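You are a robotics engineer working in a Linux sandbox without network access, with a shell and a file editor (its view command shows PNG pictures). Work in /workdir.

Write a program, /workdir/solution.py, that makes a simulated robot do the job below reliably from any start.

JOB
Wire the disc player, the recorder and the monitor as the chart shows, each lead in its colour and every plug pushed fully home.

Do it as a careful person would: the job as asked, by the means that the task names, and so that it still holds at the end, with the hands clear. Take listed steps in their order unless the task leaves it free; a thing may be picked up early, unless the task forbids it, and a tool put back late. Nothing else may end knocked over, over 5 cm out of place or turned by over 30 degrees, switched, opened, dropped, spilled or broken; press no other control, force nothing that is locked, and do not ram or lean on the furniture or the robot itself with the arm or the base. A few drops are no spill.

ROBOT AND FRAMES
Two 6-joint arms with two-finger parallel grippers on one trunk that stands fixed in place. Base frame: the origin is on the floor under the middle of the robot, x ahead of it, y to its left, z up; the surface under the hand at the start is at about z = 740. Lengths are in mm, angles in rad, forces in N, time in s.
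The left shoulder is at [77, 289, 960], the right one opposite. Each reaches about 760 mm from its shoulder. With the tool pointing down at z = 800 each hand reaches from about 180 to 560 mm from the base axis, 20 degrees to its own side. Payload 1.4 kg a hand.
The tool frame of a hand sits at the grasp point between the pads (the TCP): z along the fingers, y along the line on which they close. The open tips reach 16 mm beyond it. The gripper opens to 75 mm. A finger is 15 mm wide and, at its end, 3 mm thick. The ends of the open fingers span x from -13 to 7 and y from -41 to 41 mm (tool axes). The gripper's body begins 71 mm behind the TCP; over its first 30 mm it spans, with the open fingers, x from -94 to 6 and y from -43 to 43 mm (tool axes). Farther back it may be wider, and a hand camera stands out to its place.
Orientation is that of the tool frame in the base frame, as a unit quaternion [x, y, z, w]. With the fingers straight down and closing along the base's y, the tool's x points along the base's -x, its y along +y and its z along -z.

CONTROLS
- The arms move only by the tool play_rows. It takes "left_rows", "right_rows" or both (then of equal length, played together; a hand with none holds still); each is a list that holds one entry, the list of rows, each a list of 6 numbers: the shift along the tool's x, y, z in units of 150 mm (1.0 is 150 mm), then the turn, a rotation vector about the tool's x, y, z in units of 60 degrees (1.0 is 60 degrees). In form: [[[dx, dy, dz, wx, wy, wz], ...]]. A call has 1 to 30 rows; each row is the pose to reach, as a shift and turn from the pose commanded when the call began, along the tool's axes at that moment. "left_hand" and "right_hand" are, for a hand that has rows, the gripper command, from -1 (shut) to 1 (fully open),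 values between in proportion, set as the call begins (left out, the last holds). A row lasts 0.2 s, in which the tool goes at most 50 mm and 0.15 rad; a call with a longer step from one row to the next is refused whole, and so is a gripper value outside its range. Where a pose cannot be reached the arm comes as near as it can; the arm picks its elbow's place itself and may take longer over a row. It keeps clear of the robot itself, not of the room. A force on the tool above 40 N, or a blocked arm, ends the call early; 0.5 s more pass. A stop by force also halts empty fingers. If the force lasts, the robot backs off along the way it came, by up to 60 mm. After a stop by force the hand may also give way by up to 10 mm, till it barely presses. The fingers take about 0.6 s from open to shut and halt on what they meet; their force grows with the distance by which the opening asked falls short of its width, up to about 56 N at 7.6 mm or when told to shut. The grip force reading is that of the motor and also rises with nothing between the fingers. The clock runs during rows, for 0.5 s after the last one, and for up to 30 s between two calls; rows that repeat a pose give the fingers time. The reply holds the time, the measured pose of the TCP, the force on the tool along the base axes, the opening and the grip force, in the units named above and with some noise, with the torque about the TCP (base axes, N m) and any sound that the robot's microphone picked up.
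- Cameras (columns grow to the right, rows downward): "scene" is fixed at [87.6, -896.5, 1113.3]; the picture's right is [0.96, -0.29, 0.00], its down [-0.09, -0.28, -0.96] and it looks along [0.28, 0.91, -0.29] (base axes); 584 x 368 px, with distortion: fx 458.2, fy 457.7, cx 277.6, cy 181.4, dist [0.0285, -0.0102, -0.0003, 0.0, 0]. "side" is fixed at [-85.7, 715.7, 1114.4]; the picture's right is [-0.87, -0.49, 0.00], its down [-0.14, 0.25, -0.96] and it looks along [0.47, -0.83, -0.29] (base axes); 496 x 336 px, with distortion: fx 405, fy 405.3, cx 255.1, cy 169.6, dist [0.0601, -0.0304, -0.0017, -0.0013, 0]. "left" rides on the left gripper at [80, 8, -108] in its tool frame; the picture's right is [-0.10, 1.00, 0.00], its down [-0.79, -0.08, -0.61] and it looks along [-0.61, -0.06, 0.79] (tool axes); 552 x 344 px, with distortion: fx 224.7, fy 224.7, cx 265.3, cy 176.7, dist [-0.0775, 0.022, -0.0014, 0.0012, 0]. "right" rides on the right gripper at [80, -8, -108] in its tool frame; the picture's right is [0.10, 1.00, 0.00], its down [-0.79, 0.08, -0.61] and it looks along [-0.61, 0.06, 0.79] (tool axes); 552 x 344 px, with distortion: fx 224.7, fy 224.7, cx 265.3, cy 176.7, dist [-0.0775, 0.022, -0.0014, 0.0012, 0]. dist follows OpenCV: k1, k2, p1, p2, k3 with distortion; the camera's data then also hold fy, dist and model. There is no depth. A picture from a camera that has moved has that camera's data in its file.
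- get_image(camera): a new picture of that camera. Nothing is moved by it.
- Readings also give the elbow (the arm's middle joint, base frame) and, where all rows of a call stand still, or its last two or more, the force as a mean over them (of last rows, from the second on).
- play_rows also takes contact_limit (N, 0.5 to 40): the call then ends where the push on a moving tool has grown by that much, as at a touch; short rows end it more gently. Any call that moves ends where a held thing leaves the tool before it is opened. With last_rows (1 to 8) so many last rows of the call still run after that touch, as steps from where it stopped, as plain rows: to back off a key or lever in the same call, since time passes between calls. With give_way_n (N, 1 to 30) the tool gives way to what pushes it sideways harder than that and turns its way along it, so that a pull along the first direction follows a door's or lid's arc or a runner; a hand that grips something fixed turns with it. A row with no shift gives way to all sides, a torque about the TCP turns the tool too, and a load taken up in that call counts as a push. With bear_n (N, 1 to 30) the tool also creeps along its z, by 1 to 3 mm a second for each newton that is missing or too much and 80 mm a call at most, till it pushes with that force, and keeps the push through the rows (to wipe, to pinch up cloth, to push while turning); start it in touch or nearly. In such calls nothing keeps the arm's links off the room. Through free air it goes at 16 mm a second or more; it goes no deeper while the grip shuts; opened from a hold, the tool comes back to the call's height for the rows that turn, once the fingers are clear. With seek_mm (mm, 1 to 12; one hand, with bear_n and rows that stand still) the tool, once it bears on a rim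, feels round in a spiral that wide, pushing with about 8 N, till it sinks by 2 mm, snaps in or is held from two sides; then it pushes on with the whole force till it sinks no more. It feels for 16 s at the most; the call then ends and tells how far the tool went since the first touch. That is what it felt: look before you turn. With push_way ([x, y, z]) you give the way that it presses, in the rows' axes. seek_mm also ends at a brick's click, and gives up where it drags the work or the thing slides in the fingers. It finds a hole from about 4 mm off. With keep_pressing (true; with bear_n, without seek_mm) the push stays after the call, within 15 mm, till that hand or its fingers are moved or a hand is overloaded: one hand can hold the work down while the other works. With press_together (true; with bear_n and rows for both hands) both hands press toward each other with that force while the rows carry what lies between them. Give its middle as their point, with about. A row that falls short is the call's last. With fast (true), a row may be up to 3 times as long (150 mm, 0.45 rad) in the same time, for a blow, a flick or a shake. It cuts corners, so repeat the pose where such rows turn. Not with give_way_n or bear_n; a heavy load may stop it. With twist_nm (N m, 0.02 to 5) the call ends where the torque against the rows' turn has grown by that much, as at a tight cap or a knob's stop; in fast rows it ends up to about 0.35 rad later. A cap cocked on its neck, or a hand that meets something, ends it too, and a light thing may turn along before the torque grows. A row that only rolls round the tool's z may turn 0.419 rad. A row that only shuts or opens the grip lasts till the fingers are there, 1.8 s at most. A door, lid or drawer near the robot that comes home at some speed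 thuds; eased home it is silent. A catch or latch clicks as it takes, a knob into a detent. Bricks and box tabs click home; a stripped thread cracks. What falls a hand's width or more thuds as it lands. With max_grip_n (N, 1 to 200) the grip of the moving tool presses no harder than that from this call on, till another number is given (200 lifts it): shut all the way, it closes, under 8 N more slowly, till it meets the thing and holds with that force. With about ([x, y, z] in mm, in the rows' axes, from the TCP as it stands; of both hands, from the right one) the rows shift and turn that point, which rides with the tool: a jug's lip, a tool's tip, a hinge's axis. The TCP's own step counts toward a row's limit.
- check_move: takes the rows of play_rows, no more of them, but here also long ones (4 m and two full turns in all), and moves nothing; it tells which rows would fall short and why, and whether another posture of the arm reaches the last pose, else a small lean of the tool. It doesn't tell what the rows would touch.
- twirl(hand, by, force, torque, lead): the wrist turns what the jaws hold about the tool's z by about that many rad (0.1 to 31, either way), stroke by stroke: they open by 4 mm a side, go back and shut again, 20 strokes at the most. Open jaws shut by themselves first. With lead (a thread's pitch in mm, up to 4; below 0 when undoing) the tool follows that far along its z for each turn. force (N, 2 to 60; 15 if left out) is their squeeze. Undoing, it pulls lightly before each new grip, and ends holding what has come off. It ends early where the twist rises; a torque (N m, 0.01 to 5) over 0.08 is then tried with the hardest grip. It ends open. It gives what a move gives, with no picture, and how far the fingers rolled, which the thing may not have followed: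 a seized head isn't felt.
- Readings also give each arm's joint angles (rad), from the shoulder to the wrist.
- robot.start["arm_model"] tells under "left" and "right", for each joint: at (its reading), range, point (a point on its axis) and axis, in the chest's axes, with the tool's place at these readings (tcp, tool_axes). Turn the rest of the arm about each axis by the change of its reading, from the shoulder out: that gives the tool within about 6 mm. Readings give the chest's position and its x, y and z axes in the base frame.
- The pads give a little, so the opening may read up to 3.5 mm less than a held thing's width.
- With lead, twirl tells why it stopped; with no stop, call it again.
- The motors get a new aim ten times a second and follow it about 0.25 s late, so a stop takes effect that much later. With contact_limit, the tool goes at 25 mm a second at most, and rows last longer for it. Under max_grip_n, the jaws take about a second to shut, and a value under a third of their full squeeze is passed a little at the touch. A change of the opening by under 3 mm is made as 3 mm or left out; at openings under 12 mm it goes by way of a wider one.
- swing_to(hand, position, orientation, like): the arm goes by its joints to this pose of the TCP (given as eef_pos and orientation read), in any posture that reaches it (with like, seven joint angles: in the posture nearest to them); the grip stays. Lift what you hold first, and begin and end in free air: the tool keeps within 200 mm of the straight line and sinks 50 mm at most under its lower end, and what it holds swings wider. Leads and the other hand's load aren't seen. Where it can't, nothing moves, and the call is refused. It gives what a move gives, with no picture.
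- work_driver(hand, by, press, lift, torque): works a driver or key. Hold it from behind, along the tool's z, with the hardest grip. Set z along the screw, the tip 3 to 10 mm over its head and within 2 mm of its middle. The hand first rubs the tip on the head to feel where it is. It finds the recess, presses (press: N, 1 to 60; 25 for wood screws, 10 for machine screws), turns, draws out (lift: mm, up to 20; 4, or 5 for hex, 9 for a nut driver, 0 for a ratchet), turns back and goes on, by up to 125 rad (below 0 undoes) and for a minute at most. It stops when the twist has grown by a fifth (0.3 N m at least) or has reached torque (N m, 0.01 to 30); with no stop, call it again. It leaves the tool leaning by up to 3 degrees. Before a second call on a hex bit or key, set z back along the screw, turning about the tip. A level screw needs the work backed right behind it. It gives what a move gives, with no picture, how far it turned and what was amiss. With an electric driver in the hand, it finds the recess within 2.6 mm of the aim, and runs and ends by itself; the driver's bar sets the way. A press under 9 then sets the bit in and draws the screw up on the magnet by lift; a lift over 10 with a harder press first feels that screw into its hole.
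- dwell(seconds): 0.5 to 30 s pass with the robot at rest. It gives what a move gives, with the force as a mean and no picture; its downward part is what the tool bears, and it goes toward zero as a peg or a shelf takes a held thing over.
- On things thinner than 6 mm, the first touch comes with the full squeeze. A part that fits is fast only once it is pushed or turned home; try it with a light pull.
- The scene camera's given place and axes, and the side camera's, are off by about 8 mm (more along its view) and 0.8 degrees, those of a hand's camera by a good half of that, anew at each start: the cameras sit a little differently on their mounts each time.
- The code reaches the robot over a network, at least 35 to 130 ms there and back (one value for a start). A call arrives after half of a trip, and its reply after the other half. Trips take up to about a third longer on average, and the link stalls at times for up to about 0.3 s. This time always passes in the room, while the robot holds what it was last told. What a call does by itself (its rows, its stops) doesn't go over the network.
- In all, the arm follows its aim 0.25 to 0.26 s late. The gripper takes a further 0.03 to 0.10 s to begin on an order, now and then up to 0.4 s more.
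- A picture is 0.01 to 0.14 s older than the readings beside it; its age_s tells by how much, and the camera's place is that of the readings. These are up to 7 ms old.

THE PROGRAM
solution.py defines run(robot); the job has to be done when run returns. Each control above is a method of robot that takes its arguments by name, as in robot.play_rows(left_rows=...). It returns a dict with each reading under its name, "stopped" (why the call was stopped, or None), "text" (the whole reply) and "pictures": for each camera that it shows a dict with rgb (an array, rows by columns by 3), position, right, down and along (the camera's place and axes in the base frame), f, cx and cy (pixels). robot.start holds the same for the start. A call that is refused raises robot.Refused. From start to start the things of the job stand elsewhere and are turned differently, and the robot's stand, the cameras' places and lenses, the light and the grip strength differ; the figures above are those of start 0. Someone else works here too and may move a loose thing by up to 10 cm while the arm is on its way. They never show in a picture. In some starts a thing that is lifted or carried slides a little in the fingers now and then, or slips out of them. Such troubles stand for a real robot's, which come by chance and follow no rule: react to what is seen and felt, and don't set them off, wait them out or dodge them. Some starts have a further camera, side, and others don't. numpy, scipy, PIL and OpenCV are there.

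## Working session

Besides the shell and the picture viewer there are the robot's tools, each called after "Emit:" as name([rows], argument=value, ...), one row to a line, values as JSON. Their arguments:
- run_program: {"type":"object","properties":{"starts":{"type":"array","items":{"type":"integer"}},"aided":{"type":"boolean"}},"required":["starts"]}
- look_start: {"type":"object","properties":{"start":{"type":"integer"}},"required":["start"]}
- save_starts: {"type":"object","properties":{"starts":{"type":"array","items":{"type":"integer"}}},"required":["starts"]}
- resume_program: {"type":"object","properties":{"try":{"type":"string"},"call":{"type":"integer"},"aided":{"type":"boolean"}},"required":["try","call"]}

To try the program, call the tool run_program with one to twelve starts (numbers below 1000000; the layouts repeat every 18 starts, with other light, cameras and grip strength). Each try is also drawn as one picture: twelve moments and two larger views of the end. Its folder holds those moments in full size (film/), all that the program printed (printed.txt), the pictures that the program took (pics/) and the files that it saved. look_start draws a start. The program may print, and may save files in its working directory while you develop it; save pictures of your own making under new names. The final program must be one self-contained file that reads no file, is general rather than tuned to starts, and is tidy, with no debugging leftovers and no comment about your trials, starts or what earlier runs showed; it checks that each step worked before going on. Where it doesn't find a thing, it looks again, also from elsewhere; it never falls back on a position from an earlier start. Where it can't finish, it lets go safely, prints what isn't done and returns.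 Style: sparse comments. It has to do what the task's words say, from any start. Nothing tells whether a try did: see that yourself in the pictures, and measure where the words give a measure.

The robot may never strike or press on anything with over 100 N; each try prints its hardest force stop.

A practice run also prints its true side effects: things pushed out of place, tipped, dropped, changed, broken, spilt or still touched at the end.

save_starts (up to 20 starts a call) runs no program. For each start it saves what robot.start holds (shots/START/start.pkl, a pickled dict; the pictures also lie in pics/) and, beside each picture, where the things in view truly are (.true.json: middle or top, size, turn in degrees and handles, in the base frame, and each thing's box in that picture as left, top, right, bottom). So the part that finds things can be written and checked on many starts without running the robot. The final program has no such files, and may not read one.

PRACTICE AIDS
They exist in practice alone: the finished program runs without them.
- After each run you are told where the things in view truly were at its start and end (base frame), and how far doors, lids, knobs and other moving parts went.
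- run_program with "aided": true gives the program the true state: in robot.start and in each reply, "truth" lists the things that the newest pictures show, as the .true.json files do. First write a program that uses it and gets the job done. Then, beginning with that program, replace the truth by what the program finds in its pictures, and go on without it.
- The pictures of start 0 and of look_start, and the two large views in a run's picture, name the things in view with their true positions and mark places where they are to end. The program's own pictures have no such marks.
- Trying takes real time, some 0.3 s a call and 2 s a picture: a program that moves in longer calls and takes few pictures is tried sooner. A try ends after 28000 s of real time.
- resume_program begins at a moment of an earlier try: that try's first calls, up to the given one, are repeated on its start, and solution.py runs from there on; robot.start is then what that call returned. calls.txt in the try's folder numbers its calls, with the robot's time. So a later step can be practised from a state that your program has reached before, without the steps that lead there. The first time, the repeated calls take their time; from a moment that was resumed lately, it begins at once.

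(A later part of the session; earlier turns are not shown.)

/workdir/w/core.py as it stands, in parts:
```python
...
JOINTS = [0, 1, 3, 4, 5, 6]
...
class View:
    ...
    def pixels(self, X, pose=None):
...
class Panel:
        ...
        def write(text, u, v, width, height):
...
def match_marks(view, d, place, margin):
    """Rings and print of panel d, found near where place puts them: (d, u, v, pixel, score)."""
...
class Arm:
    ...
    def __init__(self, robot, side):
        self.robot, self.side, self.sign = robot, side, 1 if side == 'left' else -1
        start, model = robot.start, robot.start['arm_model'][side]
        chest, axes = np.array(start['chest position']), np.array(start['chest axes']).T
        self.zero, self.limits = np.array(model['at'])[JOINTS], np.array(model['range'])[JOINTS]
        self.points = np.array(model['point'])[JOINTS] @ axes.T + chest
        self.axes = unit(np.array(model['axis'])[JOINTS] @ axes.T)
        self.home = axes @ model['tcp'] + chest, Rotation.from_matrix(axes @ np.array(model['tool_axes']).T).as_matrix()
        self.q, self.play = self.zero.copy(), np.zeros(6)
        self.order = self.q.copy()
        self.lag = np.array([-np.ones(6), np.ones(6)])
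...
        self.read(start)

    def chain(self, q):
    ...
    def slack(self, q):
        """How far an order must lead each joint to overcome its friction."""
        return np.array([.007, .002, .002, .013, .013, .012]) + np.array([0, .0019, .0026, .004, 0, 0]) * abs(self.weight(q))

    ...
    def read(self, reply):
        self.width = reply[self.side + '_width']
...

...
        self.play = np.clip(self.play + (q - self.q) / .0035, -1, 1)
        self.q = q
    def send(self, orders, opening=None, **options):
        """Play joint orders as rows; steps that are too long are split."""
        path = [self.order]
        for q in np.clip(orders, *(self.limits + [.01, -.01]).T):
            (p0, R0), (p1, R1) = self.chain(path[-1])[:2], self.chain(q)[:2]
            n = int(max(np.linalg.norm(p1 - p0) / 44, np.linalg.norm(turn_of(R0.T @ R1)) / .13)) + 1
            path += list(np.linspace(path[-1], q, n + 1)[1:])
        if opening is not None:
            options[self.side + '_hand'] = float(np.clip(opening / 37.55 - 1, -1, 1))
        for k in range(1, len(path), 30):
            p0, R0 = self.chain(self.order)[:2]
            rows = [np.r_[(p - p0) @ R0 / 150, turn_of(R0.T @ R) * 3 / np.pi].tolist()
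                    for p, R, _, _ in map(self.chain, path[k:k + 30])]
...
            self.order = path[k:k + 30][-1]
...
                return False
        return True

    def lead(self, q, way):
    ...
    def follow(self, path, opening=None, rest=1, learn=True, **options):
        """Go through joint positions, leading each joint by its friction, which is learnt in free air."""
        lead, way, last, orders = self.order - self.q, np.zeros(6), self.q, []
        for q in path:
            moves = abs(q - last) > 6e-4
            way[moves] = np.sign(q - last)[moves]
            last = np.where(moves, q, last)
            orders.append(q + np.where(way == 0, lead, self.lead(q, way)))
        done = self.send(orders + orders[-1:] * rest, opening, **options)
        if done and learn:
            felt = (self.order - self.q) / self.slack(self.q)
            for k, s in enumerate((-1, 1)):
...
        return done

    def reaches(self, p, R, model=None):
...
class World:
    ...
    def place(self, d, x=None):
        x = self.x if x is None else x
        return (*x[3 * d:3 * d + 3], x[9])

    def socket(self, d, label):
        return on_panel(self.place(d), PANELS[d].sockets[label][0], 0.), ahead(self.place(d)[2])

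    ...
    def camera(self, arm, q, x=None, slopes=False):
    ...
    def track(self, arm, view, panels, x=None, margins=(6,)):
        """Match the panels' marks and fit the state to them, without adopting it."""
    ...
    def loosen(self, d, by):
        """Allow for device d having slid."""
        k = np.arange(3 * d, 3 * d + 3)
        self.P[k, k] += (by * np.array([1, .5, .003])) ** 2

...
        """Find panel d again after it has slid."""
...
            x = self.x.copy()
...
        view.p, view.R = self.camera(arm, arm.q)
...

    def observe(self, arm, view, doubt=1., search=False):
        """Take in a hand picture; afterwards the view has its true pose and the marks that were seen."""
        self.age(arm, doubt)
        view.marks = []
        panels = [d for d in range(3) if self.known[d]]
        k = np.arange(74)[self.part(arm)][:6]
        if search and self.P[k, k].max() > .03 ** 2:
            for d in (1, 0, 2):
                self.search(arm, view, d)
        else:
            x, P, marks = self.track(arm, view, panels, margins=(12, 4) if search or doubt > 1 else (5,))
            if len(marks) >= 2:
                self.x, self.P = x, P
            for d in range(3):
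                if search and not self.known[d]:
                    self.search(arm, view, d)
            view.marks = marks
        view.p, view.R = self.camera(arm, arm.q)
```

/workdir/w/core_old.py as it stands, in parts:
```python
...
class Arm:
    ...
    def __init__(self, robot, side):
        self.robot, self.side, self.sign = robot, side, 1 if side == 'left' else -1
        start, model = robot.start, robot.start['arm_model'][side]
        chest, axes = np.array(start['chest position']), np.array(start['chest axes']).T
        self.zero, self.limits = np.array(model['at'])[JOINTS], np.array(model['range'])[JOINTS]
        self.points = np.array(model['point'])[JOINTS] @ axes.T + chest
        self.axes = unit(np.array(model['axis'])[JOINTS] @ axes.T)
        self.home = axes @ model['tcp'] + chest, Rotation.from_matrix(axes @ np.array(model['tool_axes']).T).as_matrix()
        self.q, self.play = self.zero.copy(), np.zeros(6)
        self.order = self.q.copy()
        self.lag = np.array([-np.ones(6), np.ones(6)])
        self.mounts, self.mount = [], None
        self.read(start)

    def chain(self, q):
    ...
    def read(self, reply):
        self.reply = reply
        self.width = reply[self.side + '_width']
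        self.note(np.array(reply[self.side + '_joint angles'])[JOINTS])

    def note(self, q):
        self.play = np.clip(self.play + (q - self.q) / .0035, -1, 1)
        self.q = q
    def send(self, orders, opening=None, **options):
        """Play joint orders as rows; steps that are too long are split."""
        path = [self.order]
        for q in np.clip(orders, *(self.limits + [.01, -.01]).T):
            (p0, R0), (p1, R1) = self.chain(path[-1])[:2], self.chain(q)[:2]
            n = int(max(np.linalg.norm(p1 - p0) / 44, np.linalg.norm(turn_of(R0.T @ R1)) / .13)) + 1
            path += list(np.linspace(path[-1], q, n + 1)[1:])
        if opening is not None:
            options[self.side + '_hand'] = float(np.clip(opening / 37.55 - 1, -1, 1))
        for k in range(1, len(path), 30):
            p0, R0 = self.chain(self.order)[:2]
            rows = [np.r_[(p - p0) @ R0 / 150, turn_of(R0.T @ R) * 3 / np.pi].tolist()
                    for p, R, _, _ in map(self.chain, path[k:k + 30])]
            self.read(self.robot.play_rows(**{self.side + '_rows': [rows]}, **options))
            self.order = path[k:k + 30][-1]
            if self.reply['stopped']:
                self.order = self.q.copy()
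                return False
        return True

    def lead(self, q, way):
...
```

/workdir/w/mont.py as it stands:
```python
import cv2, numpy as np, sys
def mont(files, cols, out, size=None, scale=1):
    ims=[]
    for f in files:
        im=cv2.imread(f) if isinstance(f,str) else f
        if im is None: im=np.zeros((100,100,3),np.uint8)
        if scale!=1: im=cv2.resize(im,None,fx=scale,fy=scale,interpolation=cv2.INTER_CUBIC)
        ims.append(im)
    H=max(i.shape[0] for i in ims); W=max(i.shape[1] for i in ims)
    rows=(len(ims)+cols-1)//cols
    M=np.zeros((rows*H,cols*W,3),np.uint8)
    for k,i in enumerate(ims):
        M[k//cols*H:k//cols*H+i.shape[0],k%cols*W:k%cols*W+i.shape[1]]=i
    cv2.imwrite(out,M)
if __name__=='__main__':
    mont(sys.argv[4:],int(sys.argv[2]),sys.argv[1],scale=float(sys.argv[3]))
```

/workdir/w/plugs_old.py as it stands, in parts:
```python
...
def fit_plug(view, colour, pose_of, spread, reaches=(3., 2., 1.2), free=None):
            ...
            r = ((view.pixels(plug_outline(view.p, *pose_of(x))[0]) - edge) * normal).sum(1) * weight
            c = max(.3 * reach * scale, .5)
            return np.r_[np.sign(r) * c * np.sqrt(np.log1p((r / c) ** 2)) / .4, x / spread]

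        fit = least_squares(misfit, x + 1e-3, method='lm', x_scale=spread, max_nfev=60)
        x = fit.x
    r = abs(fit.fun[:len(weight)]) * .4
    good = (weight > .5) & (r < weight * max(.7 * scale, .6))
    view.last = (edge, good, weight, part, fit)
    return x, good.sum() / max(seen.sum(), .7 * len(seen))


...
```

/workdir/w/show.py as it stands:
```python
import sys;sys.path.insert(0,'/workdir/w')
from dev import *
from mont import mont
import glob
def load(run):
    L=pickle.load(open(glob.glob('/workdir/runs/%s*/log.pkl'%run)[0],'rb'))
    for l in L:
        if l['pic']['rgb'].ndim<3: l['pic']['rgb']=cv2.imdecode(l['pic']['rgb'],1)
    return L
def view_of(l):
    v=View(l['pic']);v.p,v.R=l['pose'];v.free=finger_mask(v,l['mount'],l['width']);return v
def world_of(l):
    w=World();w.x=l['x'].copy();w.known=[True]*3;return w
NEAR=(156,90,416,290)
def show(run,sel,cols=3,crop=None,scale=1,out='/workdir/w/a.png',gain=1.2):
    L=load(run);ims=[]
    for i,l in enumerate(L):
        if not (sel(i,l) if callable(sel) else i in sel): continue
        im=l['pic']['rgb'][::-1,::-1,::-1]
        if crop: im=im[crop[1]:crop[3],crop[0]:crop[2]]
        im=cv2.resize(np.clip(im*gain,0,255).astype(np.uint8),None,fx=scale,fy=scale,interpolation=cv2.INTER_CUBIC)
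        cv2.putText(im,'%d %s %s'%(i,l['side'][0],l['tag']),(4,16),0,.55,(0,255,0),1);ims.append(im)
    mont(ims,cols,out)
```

```bash
cd /workdir/runs; grep -h "RESULT\|held\|next" 013_start1/dbg.txt | cut -c1-140 | head -40; grep -h "offset" 013_start[124]/dbg.txt | awk 'NR%2==0' | cut -d']' -f2 | tr '\n' ' '
```

```text
[28 #12] next <red 405 167 -5° w2.68> (0, 'RIGHT OUT') left True
[35 #15] held [-2.2  0.  13.1] 11.4
[55 #22] RESULT (0, 'RIGHT OUT') heard force 10.5 stall 9.0 end [14.8  0.   0.3] slid -0.0
[60 #24] next <red 401 84 -14° w1.95> (1, 'RIGHT IN') left True
[67 #27] held [-0.9  0.  12.4] 11.8
[86 #33] RESULT (1, 'RIGHT IN') heard force 10.5 stall 7.6 end [13.   0.1  0.5] slid -0.7
[94 #36] next <white 375 -246 -15° w1.07> (1, 'AUDIO OUT') right True
[101 #39] held [-2.3  0.  13.1] 11.8
[120 #46] RESULT (1, 'AUDIO OUT') silent force 9.0 stall 9.2 end [14.7 -0.1  0.1] slid -0.4
[127 #49] next <white 360 -321 -38° w0.67> (2, 'AUDIO IN') right True
[134 #52] held [-2.1  0.  13. ] 11.8
[155 #58] RESULT (2, 'AUDIO IN') heard force 13.5 stall 11.1 end [17.5  0.3 -0.9] slid 0.3
[160 #60] next <white 367 18 -25° w2.20> (0, 'LEFT OUT') left True
[168 #63] held [ 0.4  0.  11.7] 11.8
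[182 #68] RESULT (0, 'LEFT OUT') silent force 6.0 stall -25.8 end [-26.3 -48.2  -3.6] slid -0.6
[187 #70] next <white 321 -13 -56° w1.81> (1, 'LEFT IN') left True
[194 #73] held [-3.3  0.  13.6] 11.4
[217 #79] RESULT (1, 'LEFT IN') heard force 16.5 stall 8.6 end [15.5  0.   0.2] slid -0.1
[222 #81] next <yellow 308 282 8° w2.43> (0, 'VIDEO OUT') left True
[229 #84] held [-1.5  0.  12.7] 11.4
[251 #90] RESULT (0, 'VIDEO OUT') heard force 15.0 stall 8.0 end [14.   0.2  0.5] slid -0.3
[256 #92] next <yellow 361 167 -27° w2.36> (1, 'VIDEO IN') left True
[263 #95] held [-3.5  0.  13.7] 11.8
[285 #101] RESULT (1, 'VIDEO IN') heard force 15.0 stall 8.6 end [15.4  0.   0.2] slid -1.1
[291 #103] next <black 341 -176 -31° w2.58> (2, 'ANT IN') right True
[298 #106] held [-0.6  0.  12.2] 11.4
[320 #112] RESULT (2, 'ANT IN') heard force 15.0 stall 2.4 end [ 8.9  0.3 -0.4] slid -0.4
[325 #114] next <black 364 -166 52° w2.57> (1, 'ANT OUT') right True
[332 #117] held [-1.   0.  12.4] 11.8
[354 #123] RESULT (1, 'ANT OUT') heard force 15.0 stall 4.3 end [10.1  0.4  0.2] slid -0.4
[359 #125] next <yellow 342 -391 16° w1.73> (1, 'VIDEO OUT') right True
[366 #128] held [-2.1  0.  13. ] 11.4
[390 #134] RESULT (1, 'VIDEO OUT') heard force 18.0 stall 5.1 end [11.9 -0.1  0.2] slid -0.6
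[395 #136] next <yellow 317 -324 -56° w1.33> (2, 'VIDEO IN') right True
[402 #139] held [-1.2  0.  12.5] 11.4
[424 #145] RESULT (2, 'VIDEO IN') heard force 15.0 stall 10.2 end [17.2  0.6  0.8] slid 1.0
 offset [-10.   -0.4  -0.4  offset [-9.8 -1.   0.6  offset [-8.7 -0.2 -0.7  offset [-9.8 -2.   0.3  offset [-26.4 -45.9  -1.7  offset [-13.2  -0.4  -1.5  offset [-8.2 -1.6  1.5  offset [-9.7 -0.1  0.1  offset [-10.2  -0.3  -0.8  offset [-11.6   1.7  -1.   offset [-10.5   0.7   0.4  offset [-10.7  -2.6  -0.2  offset [-8.7 -0.5  0.2  offset [-10.1  -1.3  -2.   offset [-9.   0.4  0.8  offset [-9.5 -0.1  0.6  offset [-7.9  1.3  0.7  offset [-5.6  0.6  3.   offset [-8.5  0.9  0.3  offset [-5.   1.   6.1     look seen_offset right 0 jump [-0.5 -0.2 -0.1  offset [-10.    0.8  -0.9  offset [-10.5   1.   -1.2  offset [-8.4 -1.2  1.4  offset [-10.6   1.2  -0.   offset [-9.7 -0.9 -0.8  offset [-9.  -0.2  0.7  offset [-11.2  -3.9  -0.1  offset [-8.5  0.6  0.8     look seen_offset left 2 jump [-0.9 -1.  -1.2  offset [-9.4  0.3  1.1  offset [-7.8  0.4  2.   offset [-7.7  0.9  2.5  offset [-15.1  -0.5  -2.9 
```

```bash
cd /workdir/w; cp job.py job_old.py; cp core.py core_old.py; cp plugs.py plugs_old.py
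python - <<'E'
import re
s=open('core.py').read()
s=s.replace("""        self.mounts, self.mount = [], None
        self.read(start)
""","""        self.mounts, self.mount, self.other = [], None, None
        self.snapped = False
        self.read(start)
""")
s=s.replace("""        self.reply = reply
        self.width = reply[self.side + '_width']
        self.note(np.array(reply[self.side + '_joint angles'])[JOINTS])

    def note(self, q):
""","""        self.width = reply[self.side + '_width']
        self.arrive(np.array(reply[self.side + '_joint angles'])[JOINTS])

    def arrive(self, q):
""")
s=s.replace("""            self.read(self.robot.play_rows(**{self.side + '_rows': [rows]}, **options))
            self.order = path[k:k + 30][-1]
            if self.reply['stopped']:
                self.order = self.q.copy()
                return False
        return True
""","""            reply = self.robot.play_rows(**{self.side + '_rows': [rows]}, **options)
            self.read(reply)
            self.snapped |= 'snap' in reply['text']
            self.order = path[k:k + 30][-1]
            if reply['stopped']:
                self.other.read(reply)
                self.order, self.other.order = self.q, self.other.q
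                return False
        return True
""")
s=s.replace("""        if done and learn:
            felt = (self.order - self.q) / self.slack(self.q)
            for k, s in enumerate((-1, 1)):
                self.lag[k] += .6 * (way == s) * (s * np.clip(s * felt, 0, 2.5) - self.lag[k])
        return done
""","""        if done and learn:
            felt = (self.order - self.q) / self.slack(self.q)
            for k, s in enumerate((-1, 1)):
                self.lag[k] += .6 * (way == s) * (s * np.clip(s * felt, -.5, 2.5) - self.lag[k])
        return done
""")
s=s.replace("""    def observe(self, arm, view, doubt=1., search=False):
""","""    def recover(self, arm, view, d):
        \"\"\"Find panel d again after it has slid.\"\"\"
        before, best = self.P.copy(), (None, None, [])
        self.loosen(d, 30)
        for shift in ((0, 0), (-30, 0), (30, 0), (0, 20), (0, -20)):
            x = self.x.copy()
            x[3 * d:3 * d + 2] += shift
            best = max(best, self.track(arm, view, [d], x, (22, 8, 3)), key=lambda fit: len(fit[2]))
        self.P = before
        if len(best[2]) >= 5:
            self.x, self.P, view.marks = best
        view.p, view.R = self.camera(arm, arm.q)
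        return len(best[2]) >= 5

    def observe(self, arm, view, doubt=1., search=False):
""")
open('core.py','w').write(s)

s=open('plugs.py').read()
s=s.replace("""    view.last = (edge, good, weight, part, fit)
""","")
open('plugs.py','w').write(s)
E
cat > t11.py <<'E'
from show import *
import copy
class A:
    pass
st=pickle.load(open('/workdir/runs/013_start3/snap_lead2.pkl','rb'))
for run in ('013_start3','013_start4'):
    st=pickle.load(open('/workdir/runs/%s/snap_lead2.pkl'%run,'rb'))
    L=load(run);arms={a.side:a for a in st['arms']}
    print(run,[l['marks'] for l in L])
    for i,l in enumerate(L):
        if l['tag']!='sight' or i<50: continue
        a=arms[l['side']];a.q=l['q'];a.play=l['play'];w=copy.deepcopy(st['world']);w.x=l['x'].copy();v=view_of(l)
        n=[len(match_marks(v,d,w.place(d),5)) for d in range(3)]
        t=time.time();ok=w.recover(a,v,1)
        print(i,l['side'],v.p,n,ok,len(getattr(v,'marks',[])),(w.x-l['x'])[3:6]*[1,1,57],'%.1fs'%(time.time()-t))
E
python t11.py
```

```text
013_start3 [0, 0, 15, 0, 29, 26, 11, 25, 33, 22, 19, 19, 25, 11, 7, 7, 24, 18, 20, 18, 17, 17, 21, 24, 9, 10, 7, 16, 16, 17, 15, 15, 14, 17, 28, 28, 18, 17, 16, 22, 12, 17, 17, 15, 15, 22, 31, 29, 14, 12, 7, 15, 13, 13, 13, 13, 13, 15, 23, 19, 11, 12, 0, 0, 0, 0, 0, 0, 6, 0, 0, 0, 0, 0, 0, 0, 0, 0, 0, 0, 0, 0, 0, 0, 0, 0, 0, 0, 0, 0, 0, 0, 0, 0, 0, 0, 0, 0, 10, 5, 2, 2, 7, 9, 8, 8, 8, 8, 9, 8, 0, 0, 0, 8, 6, 5, 4, 3, 0, 3, 2, 6, 7, 6, 4, 5, 4, 4, 4, 6, 8, 6, 2, 2, 5, 7, 7, 6, 6, 8, 0, 5, 7, 7]
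58 left [ 223.6   15.  1026.8] [8, 8, 7] True 8 [ 0.1 -0.3  0.1] 0.7s
68 left [ 221.4  108.  1024.3] [1, 0, 6] False 0 [0. 0. 0.] 0.3s
78 left [ 223.2  291.4 1028.6] [0, 0, 0] False 0 [0. 0. 0.] 0.5s
88 left [260.6 209.7 990.1] [0, 0, 0] False 0 [0. 0. 0.] 0.5s
98 right [ 210.6 -119.6 1029.6] [0, 0, 10] False 0 [0. 0. 0.] 0.6s
109 right [ 210.8 -194.8 1028.9] [0, 0, 8] False 0 [0. 0. 0.] 0.5s
120 right [ 211.  -394.8 1028.9] [0, 0, 1] False 0 [0. 0. 0.] 0.5s
130 right [ 216.5 -280.8 1030.9] [0, 0, 8] False 0 [0. 0. 0.] 0.7s
140 left [ 223.7  255.6 1031.3] [0, 0, 0] False 0 [0. 0. 0.] 0.9s
141 left [ 221.4  105.1 1030.3] [0, 0, 5] False 0 [0. 0. 0.] 0.3s
142 right [ 212.6 -108.  1029.2] [0, 0, 8] False 0 [0. 0. 0.] 0.4s
143 right [ 213.9 -257.8 1024.8] [0, 0, 7] False 0 [0. 0. 0.] 0.9s
013_start4 [0, 0, 19, 0, 17, 16, 16, 20, 22, 32, 23, 5, 24, 15, 11, 9, 15, 16, 15, 15, 15, 15, 14, 8, 8, 17, 12, 8, 3, 16, 10, 13, 14, 13, 13, 15, 21, 20, 11, 7, 6, 21, 13, 16, 15, 14, 14, 20, 21, 8, 6, 6, 11, 12, 12, 10, 10, 10, 14, 19, 19, 15, 14, 9, 7, 7, 6, 6, 6, 7, 15, 6, 4, 6, 9, 10, 9, 10, 10, 10, 14, 15, 8, 7, 7, 8, 6, 6, 6, 6, 6, 6, 8, 13, 0, 0, 0, 6, 4, 4, 2, 2, 0, 3, 16, 7, 13, 12, 15, 15, 17, 13, 14, 15, 14, 19, 14, 14, 16, 14, 18, 13, 11, 14, 12, 11, 11, 11, 11, 11, 15, 10, 6, 5, 5, 4, 15, 12, 12, 11, 11, 10, 10, 14, 10, 6, 4, 4, 10, 10, 11, 11, 10, 10, 10, 12, 15, 8, 4, 2, 9, 7, 7, 6, 6, 6, 10, 8, 11, 14, 11]
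59 left [ 222.    55.8 1028.3] [0, 9, 10] True 9 [ 0.3  0.  -0.1] 0.7s
70 left [ 221.3  186.3 1028. ] [0, 5, 10] True 5 [ 0.1 -0.3  0. ] 0.7s
81 left [ 221.3  391.3 1028.5] [0, 14, 1] True 14 [ 0.1  0.  -0. ] 1.1s
93 left [ 220.7  330.8 1027.8] [0, 9, 4] True 9 [ 0.5 -0.3 -0.1] 0.9s
104 left [ 222.    92.2 1028.8] [0, 6, 10] True 6 [ 0.8  0.1 -0.2] 0.9s
108 left [ 221.1   94.1 1029.3] [0, 5, 10] True 6 [ 1.5  0.1 -0.3] 0.8s
109 left [ 221.5  213.4 1028.6] [0, 7, 8] True 7 [ 1.1 -0.6 -0.1] 0.6s
113 left [ 221.7   96.5 1028.3] [0, 5, 10] True 5 [ 0.6  0.1 -0.2] 0.8s
114 left [ 220.9  216.1 1028.8] [0, 7, 7] True 7 [ 0.9 -0.6 -0.1] 0.6s
118 left [ 221.7   99.4 1028.8] [0, 6, 10] True 6 [ 1.   0.1 -0.2] 0.8s
119 left [ 221.1  218.9 1027.8] [0, 7, 7] True 7 [-0.1 -0.3  0.1] 0.6s
131 right [ 222.5  -33.  1028.3] [0, 4, 6] False 0 [0. 0. 0.] 0.7s
144 right [ 218.8 -269.9 1025.8] [0, 9, 1] True 9 [-0.7 -0.4  0.2] 1.1s
156 right [ 221.  -149.  1024.3] [0, 7, 8] True 7 [-1.4 -1.3  0.1] 1.0s
167 left [ 221.3  257.7 1028.8] [0, 5, 3] True 5 [ 0.4 -0.6  0. ] 0.7s
168 left [ 221.   106.3 1029.1] [0, 4, 7] False 0 [0. 0. 0.] 0.8s
169 right [ 222.5 -107.7 1028.5] [0, 7, 6] True 7 [-0.4 -0.3  0.1] 0.9s
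170 right [ 221.  -256.1 1025.8] [0, 9, 2] True 9 [-0.9 -0.8  0.1] 1.1s
```

```bash
cd /workdir/w; cat > t12.py <<'E'
from show import *
ims=[]
for run,sel in (('013_start3',(68,78)),('013_start4',(81,109))):
    L=load(run)
    for i in sel:
        l=L[i];v=view_of(l);w=world_of(l);im=np.clip(v.rgb[...,::-1]*1.3,0,255).astype(np.uint8).copy()
        for d in range(3):
            for lab in PANELS[d].sockets:
                p=v.pixels(w.socket(d,lab)[0]);cv2.circle(im,(int(p[0]),int(p[1])),2,(0,255,0),-1)
        ims.append(cv2.resize(im[::-1,::-1],None,fx=1.3,fy=1.3))
mont(ims,2,'a.png')
E
python t12.py
```

```text
(no output)
```

View /workdir/w/a.png

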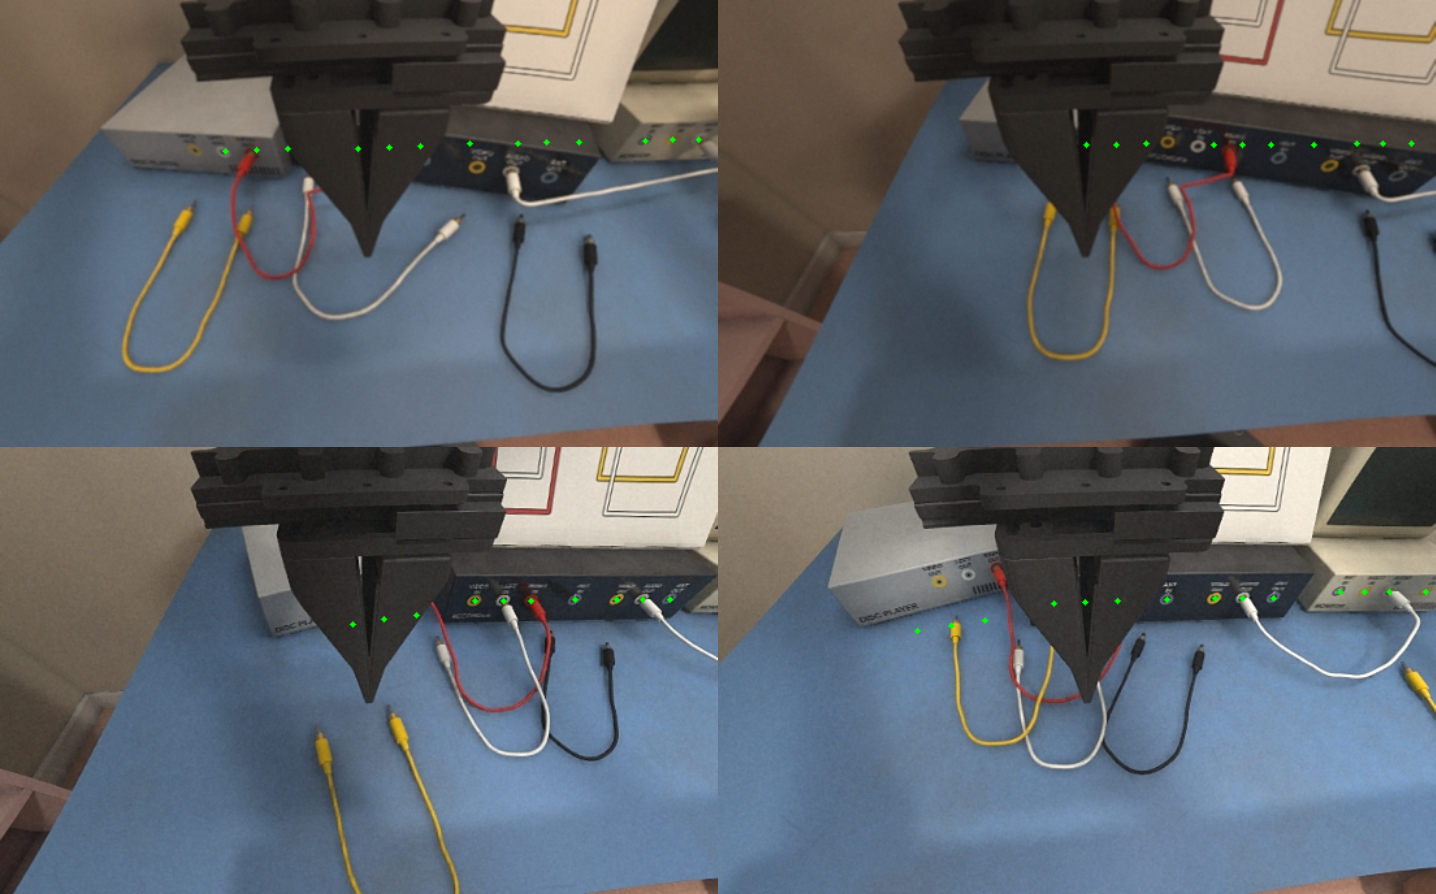

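```bash
cd /workdir/w; cat > t11.py <<'E'
from show import *
import copy
rng=np.random.default_rng(0)
for run in ('013_start1','013_start2'):
    st=pickle.load(open('/workdir/runs/%s/snap_lead2.pkl'%run,'rb'))
    L=load(run);arms={a.side:a for a in st['arms']}
    for i,l in enumerate(L):
        if l['tag']!='plug_in' or L[i-1]['tag']!='take' or i<30: continue
        l=L[i+1]
        a=arms[l['side']];a.q=l['q'];a.play=l['play'];w=copy.deepcopy(st['world']);w.x=l['x'].copy();v=view_of(l)
        n=[len(match_marks(v,d,w.place(d),5)) for d in range(3)]
        d=min(range(3),key=lambda d:min(np.linalg.norm(w.socket(d,s)[0]-l['tool'][0]) for s in PANELS[d].sockets))
        res=[]
        for k in range(4):
            w.x=l['x'].copy();w.P=st['world'].P.copy();e=rng.uniform(-1,1,3)*[30,15,.1];w.x[3*d:3*d+3]+=e
            ok=w.recover(a,v,d);res.append('%s%s'%('Y' if ok else 'n',((w.x-l['x'])[3*d:3*d+3]*[1,1,57]).round(0)))
        print(i,l['side'][0],d,n,*res)
E
python t11.py
```

```text
40 r 1 [0, 9, 9] Y[-0. -0.  0.] Y[-0. -0.  0.] Y[-0. -0.  0.] Y[-0. -0.  0.]
53 r 2 [0, 3, 8] Y[-0. -0.  0.] Y[-0. -0.  0.] Y[-0. -0.  0.] Y[-0. -0.  0.]
64 l 0 [5, 11, 0] Y[0. 0. 0.] Y[ 0.  0. -0.] Y[ 0.  0. -0.] Y[ 0.  0. -0.]
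74 l 1 [3, 8, 0] Y[ 0.  0. -0.] Y[ 0.  0. -0.] Y[ 0.  0. -0.] Y[ 0.  0. -0.]
85 l 0 [2, 4, 0] n[-25.  10.   3.] n[-16.  11.  -5.] n[-10. -10.  -1.] n[18. -8. -5.]
96 l 1 [5, 6, 0] Y[ 0. -0. -0.] Y[ 0.  0. -0.] Y[-0.  0.  0.] Y[-0.  0.  0.]
107 r 2 [0, 4, 8] Y[-0. -0.  0.] Y[-0.  0.  0.] Y[ 0. -0.  0.] Y[-0. -0.  0.]
118 r 1 [0, 6, 7] Y[-0. -0.  0.] Y[-0. -0.  0.] Y[-0. -0.  0.] Y[-0.  0.  0.]
129 r 1 [1, 6, 5] Y[-0. -0.  0.] Y[-0. -0.  0.] Y[-0. -0.  0.] Y[-0. -0.  0.]
140 r 2 [0, 3, 5] n[-28.   7.   1.] n[-28.   7.  -6.] n[15.  0.  5.] n[-26.  10.  -5.]
38 r 1 [0, 10, 6] Y[-0.  0.  0.] Y[-0.  0.  0.] Y[-0.  0.  0.] Y[-0.  0.  0.]
48 r 2 [0, 6, 10] Y[-1. -0.  0.] Y[-1. -0.  0.] Y[-1. -0.  0.] Y[-0. -0.  0.]
109 r 2 [0, 7, 8] Y[ 0. -0.  0.] Y[-0. -0.  0.] Y[ 0. -0.  0.] Y[-0. -0.  0.]
120 r 1 [0, 7, 5] Y[-0.  0.  0.] Y[-0.  0.  0.] Y[-0.  0.  0.] Y[-0.  0.  0.]
132 r 2 [0, 0, 5] Y[-0. -0.  0.] Y[-0. -0.  0.] Y[-0. -0.  0.] Y[-0. -0.  0.]
145 r 1 [0, 1, 3] Y[  2. -19.   5.] Y[  2. -19.   5.] Y[  2. -19.   5.] Y[  2. -19.   5.]
```

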